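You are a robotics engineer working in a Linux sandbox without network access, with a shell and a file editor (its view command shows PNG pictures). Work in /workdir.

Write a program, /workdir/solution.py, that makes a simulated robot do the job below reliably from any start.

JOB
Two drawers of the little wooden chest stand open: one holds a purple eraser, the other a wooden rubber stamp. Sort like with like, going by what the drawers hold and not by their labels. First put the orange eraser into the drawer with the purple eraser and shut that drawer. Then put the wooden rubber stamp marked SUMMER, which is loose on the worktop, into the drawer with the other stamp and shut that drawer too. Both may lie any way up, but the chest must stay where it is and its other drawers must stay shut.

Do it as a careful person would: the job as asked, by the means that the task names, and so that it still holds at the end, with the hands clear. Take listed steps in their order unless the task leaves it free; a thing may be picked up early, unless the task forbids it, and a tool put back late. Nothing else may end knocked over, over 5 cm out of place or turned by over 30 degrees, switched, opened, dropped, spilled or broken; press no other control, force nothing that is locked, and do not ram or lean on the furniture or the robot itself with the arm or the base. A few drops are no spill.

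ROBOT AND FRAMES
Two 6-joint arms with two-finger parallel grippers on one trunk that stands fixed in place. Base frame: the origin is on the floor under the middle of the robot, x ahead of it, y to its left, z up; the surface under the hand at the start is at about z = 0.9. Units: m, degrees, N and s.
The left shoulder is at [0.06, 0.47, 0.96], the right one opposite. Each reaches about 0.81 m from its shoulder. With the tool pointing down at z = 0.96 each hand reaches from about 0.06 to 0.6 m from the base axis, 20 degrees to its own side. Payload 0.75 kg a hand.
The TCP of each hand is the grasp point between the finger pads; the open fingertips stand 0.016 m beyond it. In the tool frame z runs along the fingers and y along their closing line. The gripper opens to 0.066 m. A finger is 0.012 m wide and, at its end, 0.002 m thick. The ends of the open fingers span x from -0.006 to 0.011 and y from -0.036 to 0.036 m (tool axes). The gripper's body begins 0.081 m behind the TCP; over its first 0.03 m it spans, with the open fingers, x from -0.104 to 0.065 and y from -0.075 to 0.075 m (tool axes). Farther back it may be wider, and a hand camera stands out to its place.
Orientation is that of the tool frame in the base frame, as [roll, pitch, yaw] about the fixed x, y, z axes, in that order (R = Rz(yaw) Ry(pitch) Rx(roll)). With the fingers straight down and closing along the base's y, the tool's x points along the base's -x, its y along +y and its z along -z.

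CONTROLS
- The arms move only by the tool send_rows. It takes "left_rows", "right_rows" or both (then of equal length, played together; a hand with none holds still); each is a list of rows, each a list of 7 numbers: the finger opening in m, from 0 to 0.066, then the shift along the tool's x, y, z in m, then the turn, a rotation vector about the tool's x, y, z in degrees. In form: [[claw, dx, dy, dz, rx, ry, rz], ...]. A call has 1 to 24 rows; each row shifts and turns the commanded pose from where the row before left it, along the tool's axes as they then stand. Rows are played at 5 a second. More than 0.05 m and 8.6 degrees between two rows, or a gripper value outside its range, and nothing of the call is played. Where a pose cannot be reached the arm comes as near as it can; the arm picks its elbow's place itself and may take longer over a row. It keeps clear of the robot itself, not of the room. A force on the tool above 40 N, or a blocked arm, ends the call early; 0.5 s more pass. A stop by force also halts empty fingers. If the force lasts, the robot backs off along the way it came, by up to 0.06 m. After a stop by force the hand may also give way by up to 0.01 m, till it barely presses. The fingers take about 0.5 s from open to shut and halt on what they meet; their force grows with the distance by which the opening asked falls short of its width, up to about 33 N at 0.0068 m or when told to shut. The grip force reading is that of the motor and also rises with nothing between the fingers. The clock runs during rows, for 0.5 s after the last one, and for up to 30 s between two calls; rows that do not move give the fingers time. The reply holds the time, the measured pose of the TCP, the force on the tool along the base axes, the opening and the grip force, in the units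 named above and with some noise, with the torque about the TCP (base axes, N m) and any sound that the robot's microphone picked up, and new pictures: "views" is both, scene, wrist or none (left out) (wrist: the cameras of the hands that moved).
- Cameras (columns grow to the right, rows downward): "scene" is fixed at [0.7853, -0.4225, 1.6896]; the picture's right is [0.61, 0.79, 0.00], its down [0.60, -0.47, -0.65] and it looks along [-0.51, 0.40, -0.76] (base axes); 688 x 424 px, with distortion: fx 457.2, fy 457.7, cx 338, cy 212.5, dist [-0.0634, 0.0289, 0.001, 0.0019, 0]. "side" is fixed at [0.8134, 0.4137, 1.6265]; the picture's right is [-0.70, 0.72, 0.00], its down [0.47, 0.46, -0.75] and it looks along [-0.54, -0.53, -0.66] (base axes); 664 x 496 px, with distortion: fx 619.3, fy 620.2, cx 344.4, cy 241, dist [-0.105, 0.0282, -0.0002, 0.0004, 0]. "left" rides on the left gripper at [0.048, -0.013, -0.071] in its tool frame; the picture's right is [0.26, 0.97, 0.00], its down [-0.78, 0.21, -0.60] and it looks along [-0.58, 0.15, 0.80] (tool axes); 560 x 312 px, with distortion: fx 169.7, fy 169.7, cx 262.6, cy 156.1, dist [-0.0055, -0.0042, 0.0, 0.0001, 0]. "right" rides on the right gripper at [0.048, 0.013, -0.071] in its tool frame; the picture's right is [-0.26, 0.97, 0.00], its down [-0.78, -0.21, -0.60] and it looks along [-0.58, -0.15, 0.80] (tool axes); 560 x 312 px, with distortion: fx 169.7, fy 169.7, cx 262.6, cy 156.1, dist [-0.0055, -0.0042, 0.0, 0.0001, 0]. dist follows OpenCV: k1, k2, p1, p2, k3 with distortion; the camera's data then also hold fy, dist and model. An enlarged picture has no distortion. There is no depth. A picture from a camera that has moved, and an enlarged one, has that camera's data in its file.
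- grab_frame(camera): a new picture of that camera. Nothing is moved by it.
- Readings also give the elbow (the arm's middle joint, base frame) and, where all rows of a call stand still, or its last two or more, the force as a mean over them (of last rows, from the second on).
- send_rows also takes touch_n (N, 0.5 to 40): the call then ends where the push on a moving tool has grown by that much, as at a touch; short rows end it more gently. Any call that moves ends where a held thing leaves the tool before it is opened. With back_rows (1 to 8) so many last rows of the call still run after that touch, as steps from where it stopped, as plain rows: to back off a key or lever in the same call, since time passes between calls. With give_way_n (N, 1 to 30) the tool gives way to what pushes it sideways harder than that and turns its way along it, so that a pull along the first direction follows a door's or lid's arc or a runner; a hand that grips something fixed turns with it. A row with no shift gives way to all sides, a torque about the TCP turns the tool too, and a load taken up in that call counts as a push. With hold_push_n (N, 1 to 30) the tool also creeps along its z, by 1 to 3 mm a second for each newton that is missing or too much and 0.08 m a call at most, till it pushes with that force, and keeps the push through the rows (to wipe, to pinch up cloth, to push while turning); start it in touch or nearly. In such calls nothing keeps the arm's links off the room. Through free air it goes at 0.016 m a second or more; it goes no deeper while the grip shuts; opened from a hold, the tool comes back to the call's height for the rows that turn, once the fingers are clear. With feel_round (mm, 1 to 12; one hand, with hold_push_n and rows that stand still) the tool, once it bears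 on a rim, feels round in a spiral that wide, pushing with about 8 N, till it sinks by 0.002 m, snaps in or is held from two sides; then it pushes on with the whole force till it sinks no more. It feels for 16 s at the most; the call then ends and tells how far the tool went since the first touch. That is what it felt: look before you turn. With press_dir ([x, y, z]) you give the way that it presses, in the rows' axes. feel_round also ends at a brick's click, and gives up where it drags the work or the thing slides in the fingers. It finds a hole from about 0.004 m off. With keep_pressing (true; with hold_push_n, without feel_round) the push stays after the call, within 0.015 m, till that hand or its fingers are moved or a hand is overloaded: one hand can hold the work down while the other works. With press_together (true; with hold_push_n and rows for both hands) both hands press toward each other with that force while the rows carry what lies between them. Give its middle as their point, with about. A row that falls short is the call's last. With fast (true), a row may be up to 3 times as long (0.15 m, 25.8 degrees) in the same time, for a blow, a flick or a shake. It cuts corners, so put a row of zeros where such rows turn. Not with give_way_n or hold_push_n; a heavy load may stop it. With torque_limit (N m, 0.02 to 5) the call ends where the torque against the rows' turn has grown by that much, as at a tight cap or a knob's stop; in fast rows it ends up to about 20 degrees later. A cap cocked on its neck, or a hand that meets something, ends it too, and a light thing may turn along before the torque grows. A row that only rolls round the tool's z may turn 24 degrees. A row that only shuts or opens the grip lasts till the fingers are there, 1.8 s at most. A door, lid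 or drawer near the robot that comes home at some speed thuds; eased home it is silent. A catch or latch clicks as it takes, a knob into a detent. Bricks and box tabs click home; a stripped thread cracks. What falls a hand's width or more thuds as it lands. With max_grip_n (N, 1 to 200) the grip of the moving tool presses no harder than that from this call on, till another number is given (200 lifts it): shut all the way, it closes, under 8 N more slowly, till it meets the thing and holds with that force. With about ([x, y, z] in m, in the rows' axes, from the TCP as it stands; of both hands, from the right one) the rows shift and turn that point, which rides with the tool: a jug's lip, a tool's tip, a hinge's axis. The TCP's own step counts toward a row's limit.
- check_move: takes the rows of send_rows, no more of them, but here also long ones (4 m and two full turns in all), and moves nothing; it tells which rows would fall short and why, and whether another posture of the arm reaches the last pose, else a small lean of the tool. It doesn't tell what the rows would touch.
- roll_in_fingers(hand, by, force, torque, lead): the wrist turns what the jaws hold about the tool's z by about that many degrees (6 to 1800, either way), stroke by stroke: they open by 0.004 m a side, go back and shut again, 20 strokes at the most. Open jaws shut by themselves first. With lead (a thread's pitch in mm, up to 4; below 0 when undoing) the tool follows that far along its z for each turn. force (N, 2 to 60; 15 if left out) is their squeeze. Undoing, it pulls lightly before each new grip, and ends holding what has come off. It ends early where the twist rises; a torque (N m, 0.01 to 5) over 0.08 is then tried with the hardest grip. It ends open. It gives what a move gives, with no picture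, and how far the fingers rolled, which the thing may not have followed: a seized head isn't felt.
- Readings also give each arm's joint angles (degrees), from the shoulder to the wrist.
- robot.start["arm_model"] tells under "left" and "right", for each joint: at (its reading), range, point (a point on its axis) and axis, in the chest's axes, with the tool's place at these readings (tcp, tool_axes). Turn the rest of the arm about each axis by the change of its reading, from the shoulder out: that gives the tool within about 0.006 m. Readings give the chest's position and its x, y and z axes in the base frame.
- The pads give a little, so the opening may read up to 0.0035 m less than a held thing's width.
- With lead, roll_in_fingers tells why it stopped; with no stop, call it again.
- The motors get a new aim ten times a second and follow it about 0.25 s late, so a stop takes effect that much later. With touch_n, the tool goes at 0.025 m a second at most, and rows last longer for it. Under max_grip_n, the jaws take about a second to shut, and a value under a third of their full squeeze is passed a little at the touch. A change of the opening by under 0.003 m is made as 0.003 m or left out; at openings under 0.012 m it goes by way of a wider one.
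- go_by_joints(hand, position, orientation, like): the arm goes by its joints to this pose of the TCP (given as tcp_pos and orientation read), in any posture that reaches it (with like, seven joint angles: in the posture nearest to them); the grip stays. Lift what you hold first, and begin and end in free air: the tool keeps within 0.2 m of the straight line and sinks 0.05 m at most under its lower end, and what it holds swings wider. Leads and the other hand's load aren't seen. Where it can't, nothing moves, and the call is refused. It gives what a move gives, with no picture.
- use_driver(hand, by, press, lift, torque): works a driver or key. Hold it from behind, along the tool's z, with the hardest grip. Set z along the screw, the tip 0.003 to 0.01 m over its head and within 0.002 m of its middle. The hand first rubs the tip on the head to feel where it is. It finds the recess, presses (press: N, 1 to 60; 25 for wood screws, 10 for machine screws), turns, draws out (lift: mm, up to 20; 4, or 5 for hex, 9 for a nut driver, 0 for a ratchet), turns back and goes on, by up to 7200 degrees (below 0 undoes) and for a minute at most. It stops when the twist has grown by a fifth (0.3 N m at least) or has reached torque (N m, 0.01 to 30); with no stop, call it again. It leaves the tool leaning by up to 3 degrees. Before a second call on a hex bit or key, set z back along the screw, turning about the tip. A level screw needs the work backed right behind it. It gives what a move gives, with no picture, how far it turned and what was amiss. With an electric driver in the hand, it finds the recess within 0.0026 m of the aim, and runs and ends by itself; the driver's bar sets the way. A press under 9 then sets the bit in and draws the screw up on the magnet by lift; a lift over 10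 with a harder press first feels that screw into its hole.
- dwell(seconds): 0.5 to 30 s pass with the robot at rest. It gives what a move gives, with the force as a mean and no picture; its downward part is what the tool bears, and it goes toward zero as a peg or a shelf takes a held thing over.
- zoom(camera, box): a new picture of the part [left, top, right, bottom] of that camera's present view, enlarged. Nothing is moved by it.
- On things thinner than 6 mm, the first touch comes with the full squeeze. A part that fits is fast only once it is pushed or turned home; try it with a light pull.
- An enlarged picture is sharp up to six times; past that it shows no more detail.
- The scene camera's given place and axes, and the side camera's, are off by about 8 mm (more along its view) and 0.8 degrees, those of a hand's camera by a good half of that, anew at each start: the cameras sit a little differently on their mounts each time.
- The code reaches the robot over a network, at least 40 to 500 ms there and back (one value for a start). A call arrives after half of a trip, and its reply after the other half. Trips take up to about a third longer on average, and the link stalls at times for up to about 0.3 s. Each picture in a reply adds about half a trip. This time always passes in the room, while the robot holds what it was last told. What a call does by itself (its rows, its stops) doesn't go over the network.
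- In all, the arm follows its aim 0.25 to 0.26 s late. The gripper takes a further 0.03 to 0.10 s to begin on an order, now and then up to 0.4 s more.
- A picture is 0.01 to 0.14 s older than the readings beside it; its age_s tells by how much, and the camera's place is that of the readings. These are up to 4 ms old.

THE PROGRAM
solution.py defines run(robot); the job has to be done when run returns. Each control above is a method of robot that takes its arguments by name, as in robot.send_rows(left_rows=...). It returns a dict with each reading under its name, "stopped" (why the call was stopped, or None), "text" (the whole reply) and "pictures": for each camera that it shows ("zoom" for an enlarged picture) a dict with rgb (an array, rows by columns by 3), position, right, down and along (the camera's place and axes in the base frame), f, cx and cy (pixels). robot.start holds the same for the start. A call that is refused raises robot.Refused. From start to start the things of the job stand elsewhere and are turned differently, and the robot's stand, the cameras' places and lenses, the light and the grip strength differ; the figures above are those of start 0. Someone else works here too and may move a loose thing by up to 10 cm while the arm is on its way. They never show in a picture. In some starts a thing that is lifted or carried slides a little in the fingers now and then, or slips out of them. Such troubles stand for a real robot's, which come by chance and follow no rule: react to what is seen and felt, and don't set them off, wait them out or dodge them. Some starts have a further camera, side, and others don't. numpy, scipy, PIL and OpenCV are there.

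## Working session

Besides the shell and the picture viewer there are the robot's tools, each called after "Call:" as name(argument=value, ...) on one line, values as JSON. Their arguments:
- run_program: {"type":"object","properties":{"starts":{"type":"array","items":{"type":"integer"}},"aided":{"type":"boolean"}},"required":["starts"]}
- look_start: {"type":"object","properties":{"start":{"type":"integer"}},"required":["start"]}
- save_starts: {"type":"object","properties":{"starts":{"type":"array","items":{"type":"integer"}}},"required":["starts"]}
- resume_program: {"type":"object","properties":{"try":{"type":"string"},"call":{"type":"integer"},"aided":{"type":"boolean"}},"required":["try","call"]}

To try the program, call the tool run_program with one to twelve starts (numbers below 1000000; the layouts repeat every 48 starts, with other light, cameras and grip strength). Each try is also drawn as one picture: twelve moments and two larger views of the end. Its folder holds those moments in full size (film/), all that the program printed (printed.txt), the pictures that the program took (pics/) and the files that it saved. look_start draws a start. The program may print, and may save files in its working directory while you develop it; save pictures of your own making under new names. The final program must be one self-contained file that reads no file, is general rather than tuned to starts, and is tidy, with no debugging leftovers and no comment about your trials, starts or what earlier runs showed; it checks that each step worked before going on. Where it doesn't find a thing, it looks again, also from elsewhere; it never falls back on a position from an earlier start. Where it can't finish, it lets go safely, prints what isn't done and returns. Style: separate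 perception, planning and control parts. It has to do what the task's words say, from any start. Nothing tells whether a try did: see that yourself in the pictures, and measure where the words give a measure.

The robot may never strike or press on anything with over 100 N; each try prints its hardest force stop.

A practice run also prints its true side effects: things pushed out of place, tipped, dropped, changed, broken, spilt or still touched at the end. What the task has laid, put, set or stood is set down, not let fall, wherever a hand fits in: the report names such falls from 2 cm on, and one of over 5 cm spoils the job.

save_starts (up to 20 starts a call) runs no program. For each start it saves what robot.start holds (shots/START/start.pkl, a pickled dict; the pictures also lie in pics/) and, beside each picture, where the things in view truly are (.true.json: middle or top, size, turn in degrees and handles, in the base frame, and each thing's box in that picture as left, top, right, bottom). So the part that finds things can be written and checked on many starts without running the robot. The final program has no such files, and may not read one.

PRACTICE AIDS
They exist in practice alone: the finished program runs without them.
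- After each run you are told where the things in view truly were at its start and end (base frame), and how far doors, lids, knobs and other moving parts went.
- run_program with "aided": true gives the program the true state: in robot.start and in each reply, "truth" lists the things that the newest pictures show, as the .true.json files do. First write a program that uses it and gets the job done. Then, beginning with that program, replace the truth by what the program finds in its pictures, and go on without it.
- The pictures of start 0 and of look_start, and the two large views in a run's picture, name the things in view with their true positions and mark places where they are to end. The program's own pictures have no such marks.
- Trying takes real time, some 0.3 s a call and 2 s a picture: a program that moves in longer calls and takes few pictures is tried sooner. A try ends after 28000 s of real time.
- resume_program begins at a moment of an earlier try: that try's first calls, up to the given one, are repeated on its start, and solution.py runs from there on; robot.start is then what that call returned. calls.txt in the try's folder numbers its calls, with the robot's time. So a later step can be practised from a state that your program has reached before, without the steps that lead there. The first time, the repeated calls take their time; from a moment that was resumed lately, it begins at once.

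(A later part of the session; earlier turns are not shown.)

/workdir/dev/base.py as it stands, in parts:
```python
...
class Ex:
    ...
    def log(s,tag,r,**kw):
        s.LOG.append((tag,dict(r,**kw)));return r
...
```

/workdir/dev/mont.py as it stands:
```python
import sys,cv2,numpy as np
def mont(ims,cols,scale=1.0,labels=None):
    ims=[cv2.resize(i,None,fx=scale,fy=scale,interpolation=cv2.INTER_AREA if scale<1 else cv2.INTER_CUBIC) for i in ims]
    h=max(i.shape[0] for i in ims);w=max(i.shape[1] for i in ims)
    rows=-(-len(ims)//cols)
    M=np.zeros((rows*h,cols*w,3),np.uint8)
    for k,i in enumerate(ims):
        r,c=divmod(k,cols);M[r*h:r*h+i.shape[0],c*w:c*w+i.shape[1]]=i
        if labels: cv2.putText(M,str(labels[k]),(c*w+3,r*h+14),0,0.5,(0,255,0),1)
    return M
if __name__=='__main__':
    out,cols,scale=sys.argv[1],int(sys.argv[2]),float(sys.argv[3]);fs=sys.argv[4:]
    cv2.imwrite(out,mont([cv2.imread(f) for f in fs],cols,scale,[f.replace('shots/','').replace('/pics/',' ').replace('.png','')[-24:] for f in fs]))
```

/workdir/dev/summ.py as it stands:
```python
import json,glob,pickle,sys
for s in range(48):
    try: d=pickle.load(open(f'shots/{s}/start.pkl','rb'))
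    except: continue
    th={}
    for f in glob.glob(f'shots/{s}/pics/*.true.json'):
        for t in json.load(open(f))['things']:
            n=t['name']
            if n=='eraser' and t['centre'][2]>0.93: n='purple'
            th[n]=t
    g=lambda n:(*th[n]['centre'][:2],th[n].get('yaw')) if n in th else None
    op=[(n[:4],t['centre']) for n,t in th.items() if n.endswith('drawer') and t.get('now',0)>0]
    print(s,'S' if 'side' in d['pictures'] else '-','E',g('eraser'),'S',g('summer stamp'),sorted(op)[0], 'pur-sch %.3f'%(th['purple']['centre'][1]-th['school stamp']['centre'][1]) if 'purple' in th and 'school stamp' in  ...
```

```bash
cd /workdir; cat parts/30_fit.py; cat dev/load.py dev/calib.py dev/base.py; cat solution.py
```

```text
# =============================================================================
# Perception: fitting a shape's edges to a picture
# =============================================================================

class View:
    """An undistorted picture and the pose that its camera is believed to have."""

    BINS = 24                                          # directions of an edge, from dark to bright

    def __init__(self, picture, frame=None):
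        self.rgb = np.asarray(picture["rgb"], np.float32)
        self.f, self.centre = picture["f"], np.array([picture["cx"], picture["cy"]]) - 0.5
        self.size = np.array(self.rgb.shape[1::-1])
        self.frame = camera_frame(picture) if frame is None else frame
        self.blocked = np.zeros(self.rgb.shape[:2], np.uint8)
        light = 16 * np.sqrt(self.rgb.mean(2))
        warmth = np.clip(128 + 1.2 * (self.rgb[..., 0] - self.rgb[..., 2]) - 100, 0, 255)
        self.channels = cv2.GaussianBlur(np.dstack([light, warmth]), (0, 0), 0.7)
        self._lines = None

    def pixels(self, points):
        """Where points given in the camera's frame show."""
        return self.centre + self.f * points[..., :2] / np.maximum(points[..., 2:], 1e-3)

    def project(self, points):
        return self.pixels(carry(inverse(self.frame), points))

    def rays(self, pixels):
        """The lines of sight through pixels, in the camera's frame."""
        flat = (np.asarray(pixels, float) - self.centre) / self.f
        return np.concatenate([flat, np.ones_like(flat[..., :1])], -1)

    def on_level(self, pixels, z):
        """Where the lines of sight through pixels meet the height z."""
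        rays = self.rays(pixels) @ self.frame[:3, :3].T
        return self.frame[:3, 3] + rays * (z - self.frame[2, 3]) / np.minimum(rays[..., 2:], -1e-6)

    def index(self, pixels):
        whole = np.clip(np.rint(pixels), 0, self.size - 1).astype(int)
        return whole[..., 1], whole[..., 0]

    def free(self, pixels, border=3):
        inside = np.all((pixels >= border) & (pixels < self.size - border), -1)
        return inside & (self.blocked[self.index(pixels)] == 0)

    def outline(self, points):
        """The convex outline of points given in the camera's frame."""
        pixels = np.clip(self.pixels(np.c_[points[:, :2], np.maximum(points[:, 2], 5 * MM)]), -2e4, 2e4)
        return cv2.convexHull(np.rint(pixels).astype(np.int32))

    def block(self, points, margin):
        """Leaves out what lies behind the hull of these points (camera's frame), and a margin round it."""
        hull = self.outline(points)
        cv2.fillConvexPoly(self.blocked, hull, 1)
        cv2.polylines(self.blocked, [hull], True, 1, max(1, int(2 * margin * self.f)))

    def lines(self):
        """The straight edges, as (normal, offset); and by direction and pixel the nearest one and its distance."""
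        if self._lines is None:
            detector = cv2.createLineSegmentDetector()
            found = [detector.detect(np.clip(c, 0, 255).astype(np.uint8))[0] for c in np.moveaxis(self.channels, 2, 0)]
            ends = np.concatenate([np.zeros((0, 2, 2))] + [s.reshape(-1, 2, 2) for s in found if s is not None])
            ends = ends[np.linalg.norm(ends[:, 1] - ends[:, 0], axis=1) > 9]
            along = unit(ends[:, 1] - ends[:, 0])
            normals = np.c_[along[:, 1], -along[:, 0]]
            angles = np.arctan2(normals[:, 1], normals[:, 0])
            nearest = np.zeros((self.BINS,) + self.blocked.shape, np.int16)
            distance = np.full(nearest.shape, 1e3, np.float32)
            for k in range(self.BINS):
                drawn = np.zeros(self.blocked.shape, np.int32)
                for i in np.flatnonzero(np.cos(angles - 2 * np.pi * k / self.BINS) > np.cos(15 * DEG)):
                    cv2.line(drawn, *(tuple(int(round(v)) for v in end) for end in ends[i]), int(i) + 1)
                drawn[self.blocked > 0] = 0
                if drawn.any():
                    distance[k], labels = cv2.distanceTransformWithLabels(
                        (drawn == 0).astype(np.uint8), cv2.DIST_L2, 5, labelType=cv2.DIST_LABEL_PIXEL)
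                    nearest[k] = drawn[drawn > 0][labels - 1]
            lines = np.r_[[[1.0, 0, 0]], np.c_[normals, (normals * ends[:, 0]).sum(1)]]
            self._lines = lines, nearest, distance
        return self._lines


def camera_frame(picture):
    axes = np.column_stack([picture["right"], picture["down"], picture["along"]])
    return pose(picture["position"], Rotation.from_matrix(axes).as_matrix())


def freedom(frame, turns, shifts):
    """Ways in which something may be off: turns about and shifts along a frame's axes, by their spreads.

    Each column is a twist (rotation vector, shift of the origin) in the frame's parent.
    """
    turns = frame[:3, :3] * np.asarray(turns) * DEG
    return np.block([[turns, np.zeros((3, 3))],
                     [np.cross(frame[:3, 3], turns.T).T, frame[:3, :3] * np.asarray(shifts) * MM]])


class Fit:
    """A shape's pose in a camera's frame, and how well the picture bears it out."""

    def __init__(self, frame, share=0.0, count=0, spread=None, surprise=np.inf):
        self.frame = frame
        self.share, self.count = share, count          # of the edge points in view, those that were found
        self.spread = np.eye(6) if spread is None else spread
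        self.surprise = surprise                       # how far it lies from the guess, in spreads

    def doubt(self, point):
        """The largest spread of a point given in the camera's frame."""
        lever = np.c_[np.cross(np.eye(3), point).T, np.eye(3)]
        return np.sqrt(np.linalg.eigvalsh(lever @ self.spread @ lever.T)[-1])


class Fitter:
    """Finds a shape's pose in the camera's frame near a guess, within the given freedom."""

    def __init__(self, view, shape, guess, ways, hidden=None):
        self.view, self.shape, self.guess, self.hidden = view, shape, guess, hidden
        self.pivot = guess[:3, 3]
        ways = np.r_[ways[:3], ways[3:] + np.cross(ways[:3].T, self.pivot).T]
        self.ways = np.linalg.cholesky(ways @ ways.T + 1e-12 * np.eye(6))

    def frames(self, x):
        twist = x @ self.ways.T
        return pose(self.pivot + twist[..., 3:], exp_rotation(twist[..., :3]) @ self.guess[:3, :3])

    def samples(self, frame):
        """The edge points in view, their normals in the picture (toward the bright side), and if that side is known."""
        view, shape = self.view, self.shape
        eye = inverse(frame)[:3, 3]
        points, tangents, lit = shape.seen_from(eye)
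        seen = carry(frame, points)
        pixels = view.pixels(seen)
        keep = (seen[:, 2] > 0.02) & view.free(pixels)
        if self.hidden is not None:
            keep &= ~self.hidden(seen)
        points, pixels = points[keep], pixels[keep]
        along = unit(view.pixels(carry(frame, points + MM * tangents[keep])) - pixels)
        normals = np.c_[-along[:, 1], along[:, 0]]
        side = ((view.pixels(carry(frame, points + MM * lit[keep])) - pixels) * normals).sum(1)
        known = np.abs(side) > 1e-3
        solid = [np.isfinite(ray_depth(eye, view.rays(pixels + s * normals) @ frame[:3, :3], shape.boxes))
                 for s in (1.5, -1.5)]
        rim = solid[0] != solid[1]
        side = np.where(rim, np.where(solid[0], 1, -1), np.where(side < 0, -1, 1))
        return points, normals * side[:, None], known | rim

    def step(self, x, seen, normals, errors, weights):
        """One Gauss-Newton step for each start x; also gives the information matrix."""
        flat = np.concatenate([normals, -(normals * seen[..., :2]).sum(-1, keepdims=True) / seen[..., 2:]], -1)
        by_point = self.view.f * flat / seen[..., 2:]
        lever = seen - self.frames(x)[..., None, :3, 3]
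        slope = np.concatenate([np.cross(lever, by_point), by_point], -1) @ self.ways
        weighted = np.swapaxes(slope * weights[..., None], -1, -2)
        information = weighted @ slope + np.eye(6)
        return x - np.linalg.solve(information, weighted @ errors[..., None] + x[..., None])[..., 0], information

    def search(self, starts, keep=4):
        """Pulls many random starts onto the picture's straight edges; gives the best distinct results."""
        view = self.view
        points, normals, known = self.samples(self.guess)
        if len(points) < 8:
            return []
        rng = np.random.default_rng(0)
        chosen = rng.permutation(len(points))[:160]
        points, normals, known = points[chosen], normals[chosen], known[chosen]
        bins = np.rint(np.arctan2(normals[:, 1], normals[:, 0]) / (2 * np.pi) * view.BINS).astype(int) % view.BINS
        other = np.where(known, bins, (bins + view.BINS // 2) % view.BINS)
        lines, nearest, distance = view.lines()
        x = rng.normal(size=(starts, 6)) * np.linspace(0, 1.5, starts)[:, None]
        for reach in (12, 9, 7, 5, 4, 3, 2.5, 2, 1.5, 1.5):
            seen = carry(self.frames(x), points)
            seen[..., 2] = np.maximum(seen[..., 2], 0.01)
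            pixels = view.pixels(seen)
            row, column = view.index(pixels)
            best = np.where(distance[bins, row, column] <= distance[other, row, column], bins, other)
            line = lines[nearest[best, row, column]]
            errors = (line[..., :2] * pixels).sum(-1) - line[..., 2]
            misses = np.maximum(np.abs(errors), distance[best, row, column] - 1)
            weights = view.free(pixels) / (1 + (misses / reach) ** 2) ** 2
            x = self.step(x, seen, line[..., :2], errors, weights / reach ** 2 * 2)[0]
        results = []
        for k in np.argsort(0.002 * (x ** 2).sum(1) - weights.mean(1)):
            if all(np.abs(pixels[k] - pixels[j]).mean() > 1.0 for j in results):
                results.append(k)
                if len(results) == keep:
                    break
        return x[results]

    def edges_near(self, pixels, normals, known, reach):
        """For each point, how far along its normal the picture's edge lies, and whether there is one."""
        offsets = np.arange(-reach - 1, reach + 1.01, 0.5)
        along = np.c_[-normals[:, 1], normals[:, 0]]
        profile = 0
        for aside in (-2, -1, 0, 1, 2):
            at = ((pixels + aside * along)[:, None] + offsets[:, None] * normals[:, None]).astype(np.float32)
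            profile = profile + cv2.remap(self.view.channels, at[..., 0], at[..., 1], cv2.INTER_LINEAR) / 5
        rise = profile[:, 2:] - profile[:, :-2]
        rise = np.where(known[:, None, None], rise, np.abs(rise)).max(-1)
        before, middle, after = rise[:, :-2], rise[:, 1:-1], rise[:, 2:]
        peaks = np.where((middle >= before) & (middle > after), middle, 0)
        k = (peaks / (1 + (offsets[2:-2] / reach) ** 2)).argmax(1)
        a, b, c = (np.take_along_axis(v, k[:, None], 1)[:, 0] for v in (before, middle, after))
        strong = np.take_along_axis(peaks, k[:, None], 1)[:, 0] > 3.0
        return offsets[2:-2][k] + 0.25 * (a - c) / np.minimum(a - 2 * b + c, -1e-6) * strong, strong

    def refine(self, x, reaches=(3, 2.5, 2, 2)):
        """Fits the edges to a fraction of a pixel, starting from x."""
        for reach in reaches:
            frame = self.frames(x)
            points, normals, known = self.samples(frame)
            if len(points) < 8:
                return Fit(frame)
            pixels = self.view.pixels(carry(frame, points))
            offsets, strong = self.edges_near(pixels, normals, known, reach)
            goals = (pixels * normals).sum(1) + offsets
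            for _ in range(3):
                seen = carry(self.frames(x), points)
                errors = (self.view.pixels(seen) * normals).sum(1) - goals
                weights = strong / (1 + (errors / (0.4 * reach)) ** 2) ** 2
                x, information = self.step(x, seen, normals, errors, weights)
        frame = self.frames(x)
        ways = np.r_[self.ways[:3], self.ways[3:] - np.cross(self.ways[:3].T, frame[:3, 3]).T]
        return Fit(frame, weights.mean(), weights.sum(), ways @ np.linalg.inv(information) @ ways.T, np.linalg.norm(x))

    def best(self, starts=200):
        fits = [self.refine(x) for x in [np.zeros(6), *self.search(starts)]]
        return max(fits, key=lambda fit: fit.share - 0.002 * fit.surprise ** 2)


import glob,sys,pickle,time,json
sys.path.insert(0,'/workdir/dev')
from mont import mont
for _f in sorted(glob.glob('/workdir/parts/*.py')): exec(compile(open(_f).read(),_f,'exec'))
np.set_printoptions(suppress=True,linewidth=170)
def toolof(r,h): return pose(r[h+'_tcp_pos'],Rotation.from_euler('xyz',r[h+'_orientation'],degrees=True).as_matrix())
def draw(view,fitter,frame,sc=1,col=(0,0,255),im=None):
    if im is None:
        im=view.rgb[...,::-1].astype(np.uint8).copy();im[view.blocked>0]=im[view.blocked>0]//2+np.array([40,0,0],np.uint8)
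        im=cv2.resize(im,None,fx=sc,fy=sc,interpolation=cv2.INTER_CUBIC)
    P,N,K=fitter.samples(frame)
    if len(P):
        U=view.pixels(carry(frame,P));o,s=fitter.edges_near(U,N,K,2)
        for u,a,b in zip(U,o,s):cv2.circle(im,tuple(int(v) for v in np.rint((u+.5)*sc-.5)),1,(0,200,0) if b and abs(a)<1 else col,-1)
    return im
exec(open('/workdir/dev/load.py').read())
from scipy.optimize import least_squares
def calib(items,make,d0,sd,iters=4):
    # items: list of (views, guess, ways); views: list of (view,arg). dims linearised through shape points
    d=np.array(d0,float);X=[None]*len(items)
    for it in range(iters):
        A=np.diag(1/np.array(sd)**2);b=A@(d0-d);sh=[]
        for k,(vs,g,w) in enumerate(items):
            fts=[Fitter(v,make(d,a),g,w) for v,a in vs]
            if X[k] is None:
                f=fts[0].best(300);X[k]=np.linalg.solve(fts[0].ways,np.r_[log_rotation(f.frame[:3,:3]@g[:3,:3].T),f.frame[:3,3]-g[:3,3]])
            x=X[k];fr=fts[0].frames(x);J=[];E=[];W=[]
            for ft,(v,a) in zip(fts,vs):
                P,N,K=ft.samples(fr);U=v.pixels(carry(fr,P));o,st=ft.edges_near(U,N,K,3 if it<2 else 2)
                eye=inverse(fr)[:3,3]
                def allp(dd):
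                    s=make(dd,a);out=unit(np.cross(s.tangents,s.points-eye));out*=-np.sign((out*s.lit).sum(1,keepdims=True));return s.points+s.radii*out
                P0=allp(d);idx=np.array([np.argmin(np.abs(P0-p).sum(1)) for p in P],int)
                cols=[((v.pixels(carry(ft.frames(x+1e-4*e),P))-U)*N).sum(1)/1e-4 for e in np.eye(6)]
                cols+=[((v.pixels(carry(fr,allp(d+1e-6*e)[idx]))-U)*N).sum(1)/1e-6 for e in np.eye(len(d))]
                J.append(np.array(cols).T);E.append(o);W.append(st/(1+(o/(1.5 if it<2 else .8))**2)**2)
            J,E,W=map(np.concatenate,(J,E,W));H=J.T@(J*W[:,None]);r=J.T@(W*E);H[:6,:6]+=np.eye(6);r[:6]-=x
            Hi=np.linalg.inv(H[:6,:6]);sh.append((Hi,H[:6,6:],r[:6],W.mean()))
            A+=H[6:,6:]-H[6:,:6]@Hi@H[:6,6:];b+=r[6:]-H[6:,:6]@Hi@r[:6]
        dd=np.linalg.solve(A,b);d+=dd
        for k,(Hi,Hx,r,_) in enumerate(sh):X[k]=X[k]+Hi@(r-Hx@dd)
    print('dims',np.round(d,3),'\n +-',np.round(np.sqrt(np.diag(np.linalg.inv(A))),3),'\n share',np.round([s[3] for s in sh],2))
    return d,[Fitter(vs[0][0],make(d,vs[0][1]),g,w).frames(x) for (vs,g,w),x in zip(items,X)]
def fing(d,g):
    x0,x1,t,a0,a1,yi,yo,dg=d;E=[]
    for s in(-1,1):
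        p=lambda x,y,b:np.array([x,s*(g*500+dg+y),16-b])*MM
        E+=[(p(x1,t,0),p(x1+a1*40.5,t+yo*40.5,40.5),(0,s,0)),(p(x0,0,0),p(x0-a0*50.5,yi*50.5,50.5),(-1,0,0)),(p(x0,0,0),p(x1,0,0),(0,-s,0)),(p(x1,0,0),p(x1,t,0),(1,0,0))]
    return Shape([],E,1.*MM)
if __name__=='__main__':
    items=[];Ms=[]
    for s in(49,50,61,70,78,88):
        L=pickle.load(open(f'runs/008_start{s}/log.pkl','rb'));Z=[r for t,r in L if t=='zoom' and r['what']=='fing']
        for i in(0,2):
            vs=[(View(r['pictures']['zoom']),r['reading'][r['cam']+'_grip_width']) for r in Z[i:i+2]]
            M=inverse(vs[0][0].frame)@toolof(Z[i]['reading'],Z[i]['cam']);items.append((vs,M,freedom(np.eye(4),[.5]*3,[5]*3)))
    d,F=calib(items,fing,[-2,8.6,2,.39,.22,.09,.49,0],[1,1,.5,.05,.05,.03,.05,1],8)
    for (vs,M,w),f in zip(items,F):print(np.round(inverse(M)[:3,3]*1000,1),np.round((inverse(f)-inverse(M))[:3,3]*1000,1),np.round(log_rotation(f[:3,:3].T@M[:3,:3])/DEG,2))
    cv2.imwrite('/tmp/m.png',mont([draw(v,Fitter(v,fing(d,a),M,w),f) for (vs,M,w),f in list(zip(items,F))[:2] for v,a in vs],2))
import numpy as np, pickle, time
from scipy.spatial.transform import Rotation as Rot
def RR(o): return Rot.from_euler('xyz',o,degrees=True).as_matrix()
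def rotv(v): return Rot.from_rotvec(v).as_matrix()
def logm(R): return Rot.from_matrix(R).as_rotvec()
def Rz(d): return rotv([0,0,np.radians(d)])
def Ry(d): return rotv([0,np.radians(d),0])
def Rx(d): return rotv([np.radians(d),0,0])
D=RR([180,0,180])
def unit(v): v=np.asarray(v,float); return v/np.linalg.norm(v)
class Kin:
    def __init__(s,start,h):
        m=start['arm_model'][h];I=[0,1,3,4,5,6]
        o=np.array(start['chest position'])
        s.q0=np.radians(np.array(m['at'])[I]);s.pt=np.array(m['point'])[I]+o;s.ax=np.array([unit(a) for a in np.array(m['axis'])[I]])
        s.rng=np.array(m['range'])[I];s.p0=np.array(m['tcp'])+o;s.R0=Rot.from_matrix(np.array(m['tool_axes']).T).as_matrix()
    def fk(s,q):
        R=np.eye(3);t=np.zeros(3);A=[];P=[]
        for a,p,d in zip(s.ax,s.pt,q-s.q0):
            A.append(R@a);P.append(R@p+t);Q=rotv(a*d);t=t+R@(p-Q@p);R=R@Q
        p=R@s.p0+t
        J=np.array([np.r_[np.cross(a,p-c),a] for a,c in zip(A,P)]).T
        return p,R@s.R0,J
    def ik(s,p,R,q):
        q=q.copy()
        for i in range(60):
            a,B,J=s.fk(q);e=np.r_[p-a,logm(R@B.T)]
            if np.abs(e).max()<1e-6:break
            d=np.linalg.solve(J.T@J+1e-6*np.eye(6),J.T@e);q+=d*min(1,.3/np.abs(d).max())
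        return q
def qof(r,h): return np.radians(np.array(r[h+'_joint angles'])[[0,1,3,4,5,6]])
class Ex:
    def __init__(s,robot):
        s.robot=robot;s.st=st=robot.start;s.LOG=[('start',st)];s.last=st
        s.cmd={h:(np.array(st[h+'_tcp_pos']),RR(st[h+'_orientation'])) for h in('left','right')}
        s.kin={h:Kin(st,h) for h in('left','right')}
    def log(s,tag,r,**kw):
        s.LOG.append((tag,dict(r,**kw)));return r
    def go(s,h,p,R,g=0.066,step=0.03,rest=2,say=True,**kw):
        p0,R0=s.cmd[h];p=np.array(p,float);rv=logm(R0.T@R)
        n=int(max(1,np.ceil(np.linalg.norm(p-p0)/step),np.ceil(np.degrees(np.linalg.norm(rv))/7)))
        rows=[];Rk=R0
        for k in range(n):
            rows.append([g,*(Rk.T@(p-p0)/n),*np.degrees(rv/n)]);Rk=Rk@rotv(rv/n)
        rows+=[[g,0,0,0,0,0,0]]*rest
        for i in range(0,len(rows),24):
            r=s.robot.send_rows(**{h+'_rows':[list(map(float,x)) for x in rows[i:i+24]]},**kw)
        s.cmd[h]=(p,R);s.last=r
        e=np.degrees(logm(RR(r[h+'_orientation'])@R.T));q=qof(r,h)
        qc=s.kin[h].ik(p,R,q);qm=s.kin[h].ik(np.array(r[h+'_tcp_pos']),RR(r[h+'_orientation']),q)
        if say or r['stopped'] or 'reach' in r['text']: print(h[0],np.round(p,4),'e',np.round(1000*(np.array(r[h+'_tcp_pos'])-p),1),'dq',np.round(np.degrees(qm-qc),2),'F',r[h+'_force'],'el',r[h+'_joint angles'][3],r['stopped'] or '','SHORT' if 'reach' in r['text'] else '')
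        return s.log('go',r,hand=h,cmd=(p,R),g=g)
    def zoom_at(s,cam,P,half,c=None):
        c=c or s.st['pictures'][cam];d=np.array(P)-c['position'];z=d@c['along']
        u=c['cx']+c['f']*(d@c['right'])/z;v=c['cy']+c['f']*(d@c['down'])/z;w=c['f']*half/z
        H,W=c['rgb'].shape[:2];w=min(w,W/2);hh=w*H/W
        u=np.clip(u,w,W-w);v=np.clip(v,hh,H-hh)
        return s.zoom(cam,[int(u-w),int(v-hh),int(u+w),int(v+hh)])
    def zoom(s,cam,box):
        return s.log('zoom',s.robot.zoom(camera=cam,box=box),cam=cam,reading={k:v for k,v in s.last.items() if k not in('pictures','truth','text')})
    def save(s): pickle.dump(s.LOG,open('log.pkl','wb'))
class Ex2(Ex):
    def __init__(s,robot):
        super().__init__(robot);s.q={h:s.kin[h].ik(*s.cmd[h],qof(s.st,h)) for h in s.kin}
    def play(s,h,Q,g=.066,rest=2,**kw):
        p0,R0=s.cmd[h];rows=[]
        for q in Q:
            p,R,_=s.kin[h].fk(q);rows.append([g,*(R0.T@(p-p0)),*np.degrees(logm(R0.T@R))]);p0,R0=p,R
        rows+=[[g,0,0,0,0,0,0]]*rest
        for i in range(0,len(rows),24):
            r=s.robot.send_rows(**{h+'_rows':[list(map(float,x)) for x in rows[i:i+24]]},**kw)
            if r['stopped'] or 'reach' in r['text']:print('!!',r['stopped'],[l for l in r['text'].split('\n') if 'reach' in l])
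        s.cmd[h]=(p0,R0);s.q[h]=Q[-1];s.last=r
        qm=s.kin[h].ik(np.array(r[h+'_tcp_pos']),RR(r[h+'_orientation']),qof(r,h))
        return s.log('go',r,hand=h,cmd=(p0,R0),g=g,qc=Q[-1],qm=qm)
    def solve(s,h,p,R):
        best=None;sg=1 if h=='left' else -1
        for q6 in(-2,0,2):
            q=s.kin[h].ik(np.array(p,float),R,np.array([.7,.1,1.2,0,1.4,q6]));q=(q+np.pi)%(2*np.pi)-np.pi
            if q[4]>0 and q[2]>.2 and abs(q[3])<2:best=q
        assert best is not None and np.abs(s.kin[h].fk(best)[0]-p).max()<1e-4 and np.all(np.abs(np.degrees(best))<[175,70,178,175,125,174]),(p,best)
        return best
    def jgo(s,h,p,R,**kw):
        q=s.solve(h,p,R);q0=s.q[h];a,B,_=s.kin[h].fk(q0)
        n=int(max(1,np.linalg.norm(a-p)/.02,np.degrees(np.abs(q-q0)).sum()/7))+1
        return s.play(h,[q0+(q-q0)*(k+1)/n for k in range(n)],**kw)
import numpy as np, pickle, time
from scipy.spatial.transform import Rotation as Rot
def RR(o): return Rot.from_euler('xyz',o,degrees=True).as_matrix()
def rotv(v): return Rot.from_rotvec(v).as_matrix()
def logm(R): return Rot.from_matrix(R).as_rotvec()
def Rz(d): return rotv([0,0,np.radians(d)])
def Ry(d): return rotv([0,np.radians(d),0])
def Rx(d): return rotv([np.radians(d),0,0])
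D=RR([180,0,180])
def unit(v): v=np.asarray(v,float); return v/np.linalg.norm(v)
class Kin:
    def __init__(s,start,h):
        m=start['arm_model'][h];I=[0,1,3,4,5,6]
        o=np.array(start['chest position'])
        s.q0=np.radians(np.array(m['at'])[I]);s.pt=np.array(m['point'])[I]+o;s.ax=np.array([unit(a) for a in np.array(m['axis'])[I]])
        s.rng=np.array(m['range'])[I];s.p0=np.array(m['tcp'])+o;s.R0=Rot.from_matrix(np.array(m['tool_axes']).T).as_matrix()
    def fk(s,q):
        R=np.eye(3);t=np.zeros(3);A=[];P=[]
        for a,p,d in zip(s.ax,s.pt,q-s.q0):
            A.append(R@a);P.append(R@p+t);Q=rotv(a*d);t=t+R@(p-Q@p);R=R@Q
        p=R@s.p0+t
        J=np.array([np.r_[np.cross(a,p-c),a] for a,c in zip(A,P)]).T
        return p,R@s.R0,J
    def ik(s,p,R,q):
        q=q.copy()
        for i in range(60):
            a,B,J=s.fk(q);e=np.r_[p-a,logm(R@B.T)]
            if np.abs(e).max()<1e-6:break
            d=np.linalg.solve(J.T@J+1e-6*np.eye(6),J.T@e);q+=d*min(1,.3/np.abs(d).max())
        return q
def qof(r,h): return np.radians(np.array(r[h+'_joint angles'])[[0,1,3,4,5,6]])
class Ex:
    def __init__(s,robot):
        s.robot=robot;s.st=st=robot.start;s.LOG=[('start',st)];s.last=st
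        s.cmd={h:(np.array(st[h+'_tcp_pos']),RR(st[h+'_orientation'])) for h in('left','right')}
        s.kin={h:Kin(st,h) for h in('left','right')}
    def log(s,tag,r,**kw):
        s.LOG.append((tag,dict(r,**kw)));return r
    def go(s,h,p,R,g=0.066,step=0.03,rest=2,say=True,**kw):
        p0,R0=s.cmd[h];p=np.array(p,float);rv=logm(R0.T@R)
        n=int(max(1,np.ceil(np.linalg.norm(p-p0)/step),np.ceil(np.degrees(np.linalg.norm(rv))/7)))
        rows=[];Rk=R0
        for k in range(n):
            rows.append([g,*(Rk.T@(p-p0)/n),*np.degrees(rv/n)]);Rk=Rk@rotv(rv/n)
        rows+=[[g,0,0,0,0,0,0]]*rest
        for i in range(0,len(rows),24):
            r=s.robot.send_rows(**{h+'_rows':[list(map(float,x)) for x in rows[i:i+24]]},**kw)
        s.cmd[h]=(p,R);s.last=r
        e=np.degrees(logm(RR(r[h+'_orientation'])@R.T));q=qof(r,h)
        qc=s.kin[h].ik(p,R,q);qm=s.kin[h].ik(np.array(r[h+'_tcp_pos']),RR(r[h+'_orientation']),q)
        if say or r['stopped'] or 'reach' in r['text']: print(h[0],np.round(p,4),'e',np.round(1000*(np.array(r[h+'_tcp_pos'])-p),1),'dq',np.round(np.degrees(qm-qc),2),'F',r[h+'_force'],'el',r[h+'_joint angles'][3],r['stopped'] or '','SHORT' if 'reach' in r['text'] else '')
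        return s.log('go',r,hand=h,cmd=(p,R),g=g)
    def zoom_at(s,cam,P,half,c=None):
        c=c or s.st['pictures'][cam];d=np.array(P)-c['position'];z=d@c['along']
        u=c['cx']+c['f']*(d@c['right'])/z;v=c['cy']+c['f']*(d@c['down'])/z;w=c['f']*half/z
        H,W=c['rgb'].shape[:2];w=min(w,W/2);hh=w*H/W
        u=np.clip(u,w,W-w);v=np.clip(v,hh,H-hh)
        return s.zoom(cam,[int(u-w),int(v-hh),int(u+w),int(v+hh)])
    def zoom(s,cam,box):
        return s.log('zoom',s.robot.zoom(camera=cam,box=box),cam=cam,reading={k:v for k,v in s.last.items() if k not in('pictures','truth','text')})
    def save(s): pickle.dump(s.LOG,open('log.pkl','wb'))
class Ex2(Ex):
    def __init__(s,robot):
        super().__init__(robot);s.q={h:s.kin[h].ik(*s.cmd[h],qof(s.st,h)) for h in s.kin}
    def play(s,h,Q,g=.066,rest=2,**kw):
        p0,R0=s.cmd[h];rows=[]
        for q in Q:
            p,R,_=s.kin[h].fk(q);rows.append([g,*(R0.T@(p-p0)),*np.degrees(logm(R0.T@R))]);p0,R0=p,R
        rows+=[[g,0,0,0,0,0,0]]*rest
        for i in range(0,len(rows),24):
            r=s.robot.send_rows(**{h+'_rows':[list(map(float,x)) for x in rows[i:i+24]]},**kw)
            if r['stopped'] or 'reach' in r['text']:print('!!',r['stopped'],[l for l in r['text'].split('\n') if 'reach' in l])
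        s.cmd[h]=(p0,R0);s.q[h]=Q[-1];s.last=r
        qm=s.kin[h].ik(np.array(r[h+'_tcp_pos']),RR(r[h+'_orientation']),qof(r,h))
        return s.log('go',r,hand=h,cmd=(p0,R0),g=g,qc=Q[-1],qm=qm)
    def solve(s,h,p,R):
        best=None;sg=1 if h=='left' else -1
        for q6 in(-2,0,2):
            q=s.kin[h].ik(np.array(p,float),R,np.array([.7,.1,1.2,0,1.4,q6]));q=(q+np.pi)%(2*np.pi)-np.pi
            if q[4]>0 and q[2]>.2 and abs(q[3])<2:best=q
        assert best is not None and np.abs(s.kin[h].fk(best)[0]-p).max()<1e-4 and np.all(np.abs(np.degrees(best))<[175,70,178,175,125,174]),(p,best)
        return best
    def jgo(s,h,p,R,**kw):
        q=s.solve(h,p,R);q0=s.q[h];a,B,_=s.kin[h].fk(q0)
        n=int(max(1,np.linalg.norm(a-p)/.02,np.degrees(np.abs(q-q0)).sum()/7))+1
        return s.play(h,[q0+(q-q0)*(k+1)/n for k in range(n)],**kw)
def run(robot):
    x=Ex2(robot)
    T=robot.start['truth']
    er=[t for t in T if t['name']=='eraser' and t['centre'][2]<.93][0];sp=[t for t in T if t['name']=='summer stamp'][0]
    x.LOG.append(('truth',dict(eraser=er,stamp=sp)))
    for h,sg,t in(('right',-1,er),('left',1,sp)):
        R=Rz(-20*sg)@Ry(-65)@D
        x.jgo(h,[.45,.33*sg,1.2],R);x.zoom(h,[120,70,400,226]);x.LOG[-1][1]['what']='fing'
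        x.jgo(h,[.45,.33*sg,1.2],R,g=.025,rest=4);x.zoom(h,[120,70,400,226]);x.LOG[-1][1]['what']='fing'
    for t,n in((er,'eraser'),(sp,'stamp')):
        x.zoom_at('scene',t['centre'],.1);x.LOG[-1][1]['what']=n
    for h,sg,t,n in(('right',-1,er,'eraser'),('left',1,sp,'stamp')):
        c=np.array(t['centre']);rad=np.degrees(np.arctan2(c[1]-.47*sg,c[0]-.06));yaw=rad+(t['yaw']-rad+90)%180-90
        for d,tilt in((.15,25),(.11,15)):
            R=Rz(rad)@Ry(-tilt)@Rz(yaw-rad)@D
            try:x.jgo(h,c-R[:,2]*d,R)
            except AssertionError:continue
            x.zoom(h,[150,25,375,150]);x.LOG[-1][1]['what']=n
        x.jgo(h,[.3,.45*sg,1.15],D)
    x.save()
```

View /workdir/start0/pics/000_side.png

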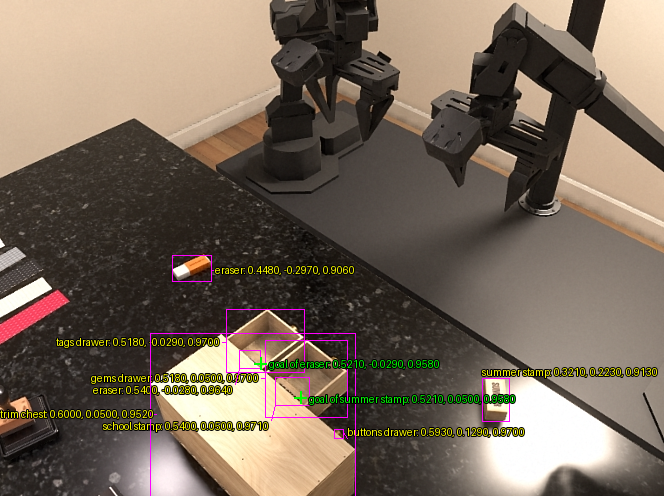

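```bash
cd /workdir; python dev/summ.py | head -60; cat > /tmp/a.py <<'E'
exec(open('/workdir/dev/load.py').read())
ims=[]
for s in(49,50,61,70,78,88):
    L=pickle.load(open(f'runs/008_start{s}/log.pkl','rb'));Z=[r for t,r in L if t=='zoom' and r['what']=='fing']
    ims+=[Z[0]['pictures']['zoom']['rgb'][...,::-1],Z[2]['pictures']['zoom']['rgb'][...,::-1],Z[3]['pictures']['zoom']['rgb'][...,::-1]]
cv2.imwrite('/tmp/m.png',mont(ims[:12],3))
E
python /tmp/a.py; cat dev/mont.py
```

```text
0 S E (0.448, -0.297, -9.0) S (0.321, 0.223, 38.0) ('gems', [0.518, 0.05, 0.97]) pur-sch -0.078
1 S E (0.448, -0.165, -20.0) S (0.406, 0.243, 16.0) ('gems', [0.518, -0.05, 0.97]) pur-sch -0.078
2 S E (0.389, -0.231, -40.0) S (0.349, 0.214, -122.0) ('gems', [0.518, 0.0, 0.97]) pur-sch -0.078
3 S E (0.461, -0.113, 129.0) S (0.462, 0.293, -14.0) ('gems', [0.568, 0.1, 0.97]) pur-sch -0.078
4 S E (0.381, -0.256, -101.0) S (0.483, 0.164, -55.0) ('gems', [0.518, 0.05, 0.97]) 
5 S E (0.522, -0.294, 50.0) S (0.47, 0.028, 167.0) ('gems', [0.518, -0.05, 0.97]) pur-sch -0.078
6 S E (0.405, -0.201, 151.0) S (0.518, 0.125, -26.0) ('gems', [0.518, -0.05, 0.97]) pur-sch -0.078
7 S E (0.447, -0.313, -138.0) S (0.474, 0.022, -64.0) ('gems', [0.518, -0.05, 0.97]) pur-sch -0.078
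8 S E (0.499, -0.109, 102.0) S (0.362, 0.173, 165.0) ('gems', [0.518, 0.05, 0.97]) pur-sch -0.078
9 S E (0.425, -0.196, -156.0) S (0.369, 0.149, 72.0) ('gems', [0.518, -0.05, 0.97]) pur-sch -0.078
10 S E (0.416, -0.158, -45.0) S (0.435, 0.213, 143.0) ('gems', [0.518, -0.05, 0.97]) pur-sch -0.078
11 S E (0.355, -0.09, 140.0) S (0.373, 0.226, 43.0) ('gems', [0.518, 0.05, 0.97]) pur-sch -0.078
12 S E (0.433, -0.124, -110.0) S (0.47, 0.189, 104.0) ('gems', [0.518, 0.0, 0.97]) pur-sch -0.078
13 S E (0.344, -0.252, 96.0) S (0.405, 0.153, 139.0) ('gems', [0.518, -0.05, 0.97]) pur-sch -0.078
14 S E (0.453, -0.156, -24.0) S (0.434, 0.263, -82.0) ('gems', [0.518, 0.15, 0.97]) pur-sch -0.078
15 S E (0.473, 0.286, -39.0) S (0.364, 0.708, 74.0) ('gems', [0.518, 0.55, 0.97]) pur-sch -0.078
16 S E (0.476, -0.316, 33.0) S (0.414, -0.008, 26.0) ('gems', [0.518, -0.1, 0.97]) pur-sch -0.078
17 S E (0.401, -0.194, -113.0) S (0.5, 0.124, -43.0) ('gems', [0.568, -0.05, 0.97]) pur-sch -0.078
18 S E (0.339, -0.174, -144.0) S (0.483, 0.189, 56.0) ('gems', [0.518, -0.05, 0.97]) pur-sch -0.078
19 S E (0.406, -0.295, 145.0) S (0.484, -0.072, -100.0) ('gems', [0.518, -0.1, 0.97]) pur-sch -0.078
20 S E (0.384, -0.195, 45.0) S (0.461, 0.244, -74.0) ('gems', [0.518, 0.05, 0.97]) pur-sch -0.078
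21 S E (0.506, -0.254, -93.0) S (0.323, 0.233, -117.0) ('gems', [0.518, 0.05, 0.97]) pur-sch -0.078
22 S E (0.414, -0.197, -14.0) S (0.312, 0.156, -1.0) ('gems', [0.518, -0.05, 0.97]) pur-sch -0.078
23 S E (0.426, -0.326, -165.0) S (0.399, 0.227, 153.0) ('gems', [0.518, -0.05, 0.97]) pur-sch -0.078
24 S E (0.354, -0.082, -20.0) S (0.524, 0.305, 160.0) ('gems', [0.518, 0.15, 0.97]) pur-sch -0.078
25 S E (0.361, -0.135, 87.0) S (0.472, 0.197, -137.0) ('gems', [0.518, 0.05, 0.97]) pur-sch -0.078
26 S E (0.42, -0.376, -2.0) S (0.491, 0.175, -33.0) ('gems', [0.518, -0.05, 0.97]) pur-sch -0.078
27 S E (0.49, -0.286, -80.0) S (0.481, 0.287, 108.0) ('gems', [0.518, 0.05, 0.97]) 
28 S E (0.382, -0.256, -32.0) S (0.521, 0.222, 94.0) ('gems', [0.568, -0.05, 0.97]) pur-sch -0.078
29 S E (0.414, -0.195, -121.0) S (0.336, 0.256, 157.0) ('gems', [0.518, 0.15, 0.97]) pur-sch -0.078
30 S E (0.387, -0.254, -100.0) S (0.349, 0.289, 106.0) ('gems', [0.518, 0.05, 0.97]) pur-sch -0.078
31 S E (0.421, -0.274, 162.0) S (0.402, 0.11, 151.0) ('gems', [0.518, -0.05, 0.97]) pur-sch -0.078
32 S E (0.318, -0.031, -38.0) S (0.47, 0.242, 57.0) ('gems', [0.518, 0.15, 0.97]) pur-sch -0.078
33 S E (0.433, -0.164, 22.0) S (0.362, 0.126, 165.0) ('gems', [0.518, -0.05, 0.97]) pur-sch -0.078
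34 S E (0.399, -0.329, -36.0) S (0.485, 0.185, 96.0) ('gems', [0.518, -0.1, 0.97]) pur-sch -0.078
35 S E (0.437, -0.17, 53.0) S (0.503, 0.154, 168.0) ('gems', [0.568, 0.1, 0.97]) pur-sch -0.078
36 S E (0.494, -0.19, -23.0) S (0.441, 0.025, 66.0) ('gems', [0.568, -0.05, 0.97]) pur-sch -0.078
37 S E (0.489, -0.26, 168.0) S (0.334, 0.007, -110.0) ('gems', [0.518, -0.05, 0.97]) pur-sch -0.078
38 S E (0.477, -0.214, 94.0) S (0.405, 0.07, -33.0) ('gems', [0.518, -0.05, 0.97]) pur-sch -0.078
39 S E (0.504, -0.334, -66.0) S (0.502, 0.157, 128.0) ('gems', [0.518, -0.05, 0.97]) pur-sch -0.078
40 S E (0.323, -0.318, -88.0) S (0.434, 0.24, 177.0) ('gems', [0.518, -0.05, 0.97]) pur-sch -0.078
41 S E (0.392, -0.073, 64.0) S (0.486, 0.231, 108.0) ('gems', [0.518, 0.15, 0.97]) pur-sch -0.078
42 S E (0.356, -0.108, -67.0) S (0.387, 0.128, 155.0) ('gems', [0.518, 0.05, 0.97]) pur-sch -0.078
43 S E (0.369, -0.238, 0.0) S (0.511, -0.083, -176.0) ('gems', [0.568, -0.1, 0.97]) pur-sch -0.078
44 S E (0.318, -0.24, -39.0) S (0.378, 0.131, -164.0) ('gems', [0.518, -0.05, 0.97]) pur-sch -0.078
45 S E (0.469, -0.17, -76.0) S (0.552, 0.114, 162.0) ('gems', [0.518, -0.05, 0.97]) pur-sch -0.078
46 S E (0.33, -0.302, -129.0) S (0.427, 0.234, -173.0) ('gems', [0.518, -0.05, 0.97]) pur-sch -0.078
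47 S E (0.413, -0.155, 27.0) S (0.462, 0.11, 89.0) ('gems', [0.518, -0.05, 0.97]) pur-sch -0.078
import sys,cv2,numpy as np
def mont(ims,cols,scale=1.0,labels=None):
    ims=[cv2.resize(i,None,fx=scale,fy=scale,interpolation=cv2.INTER_AREA if scale<1 else cv2.INTER_CUBIC) for i in ims]
    h=max(i.shape[0] for i in ims);w=max(i.shape[1] for i in ims)
    rows=-(-len(ims)//cols)
    M=np.zeros((rows*h,cols*w,3),np.uint8)
    for k,i in enumerate(ims):
        r,c=divmod(k,cols);M[r*h:r*h+i.shape[0],c*w:c*w+i.shape[1]]=i
        if labels: cv2.putText(M,str(labels[k]),(c*w+3,r*h+14),0,0.5,(0,255,0),1)
    return M
if __name__=='__main__':
    out,cols,scale=sys.argv[1],int(sys.argv[2]),float(sys.argv[3]);fs=sys.argv[4:]
    cv2.imwrite(out,mont([cv2.imread(f) for f in fs],cols,scale,[f.replace('shots/','').replace('/pics/',' ').replace('.png','')[-24:] for f in fs]))
```

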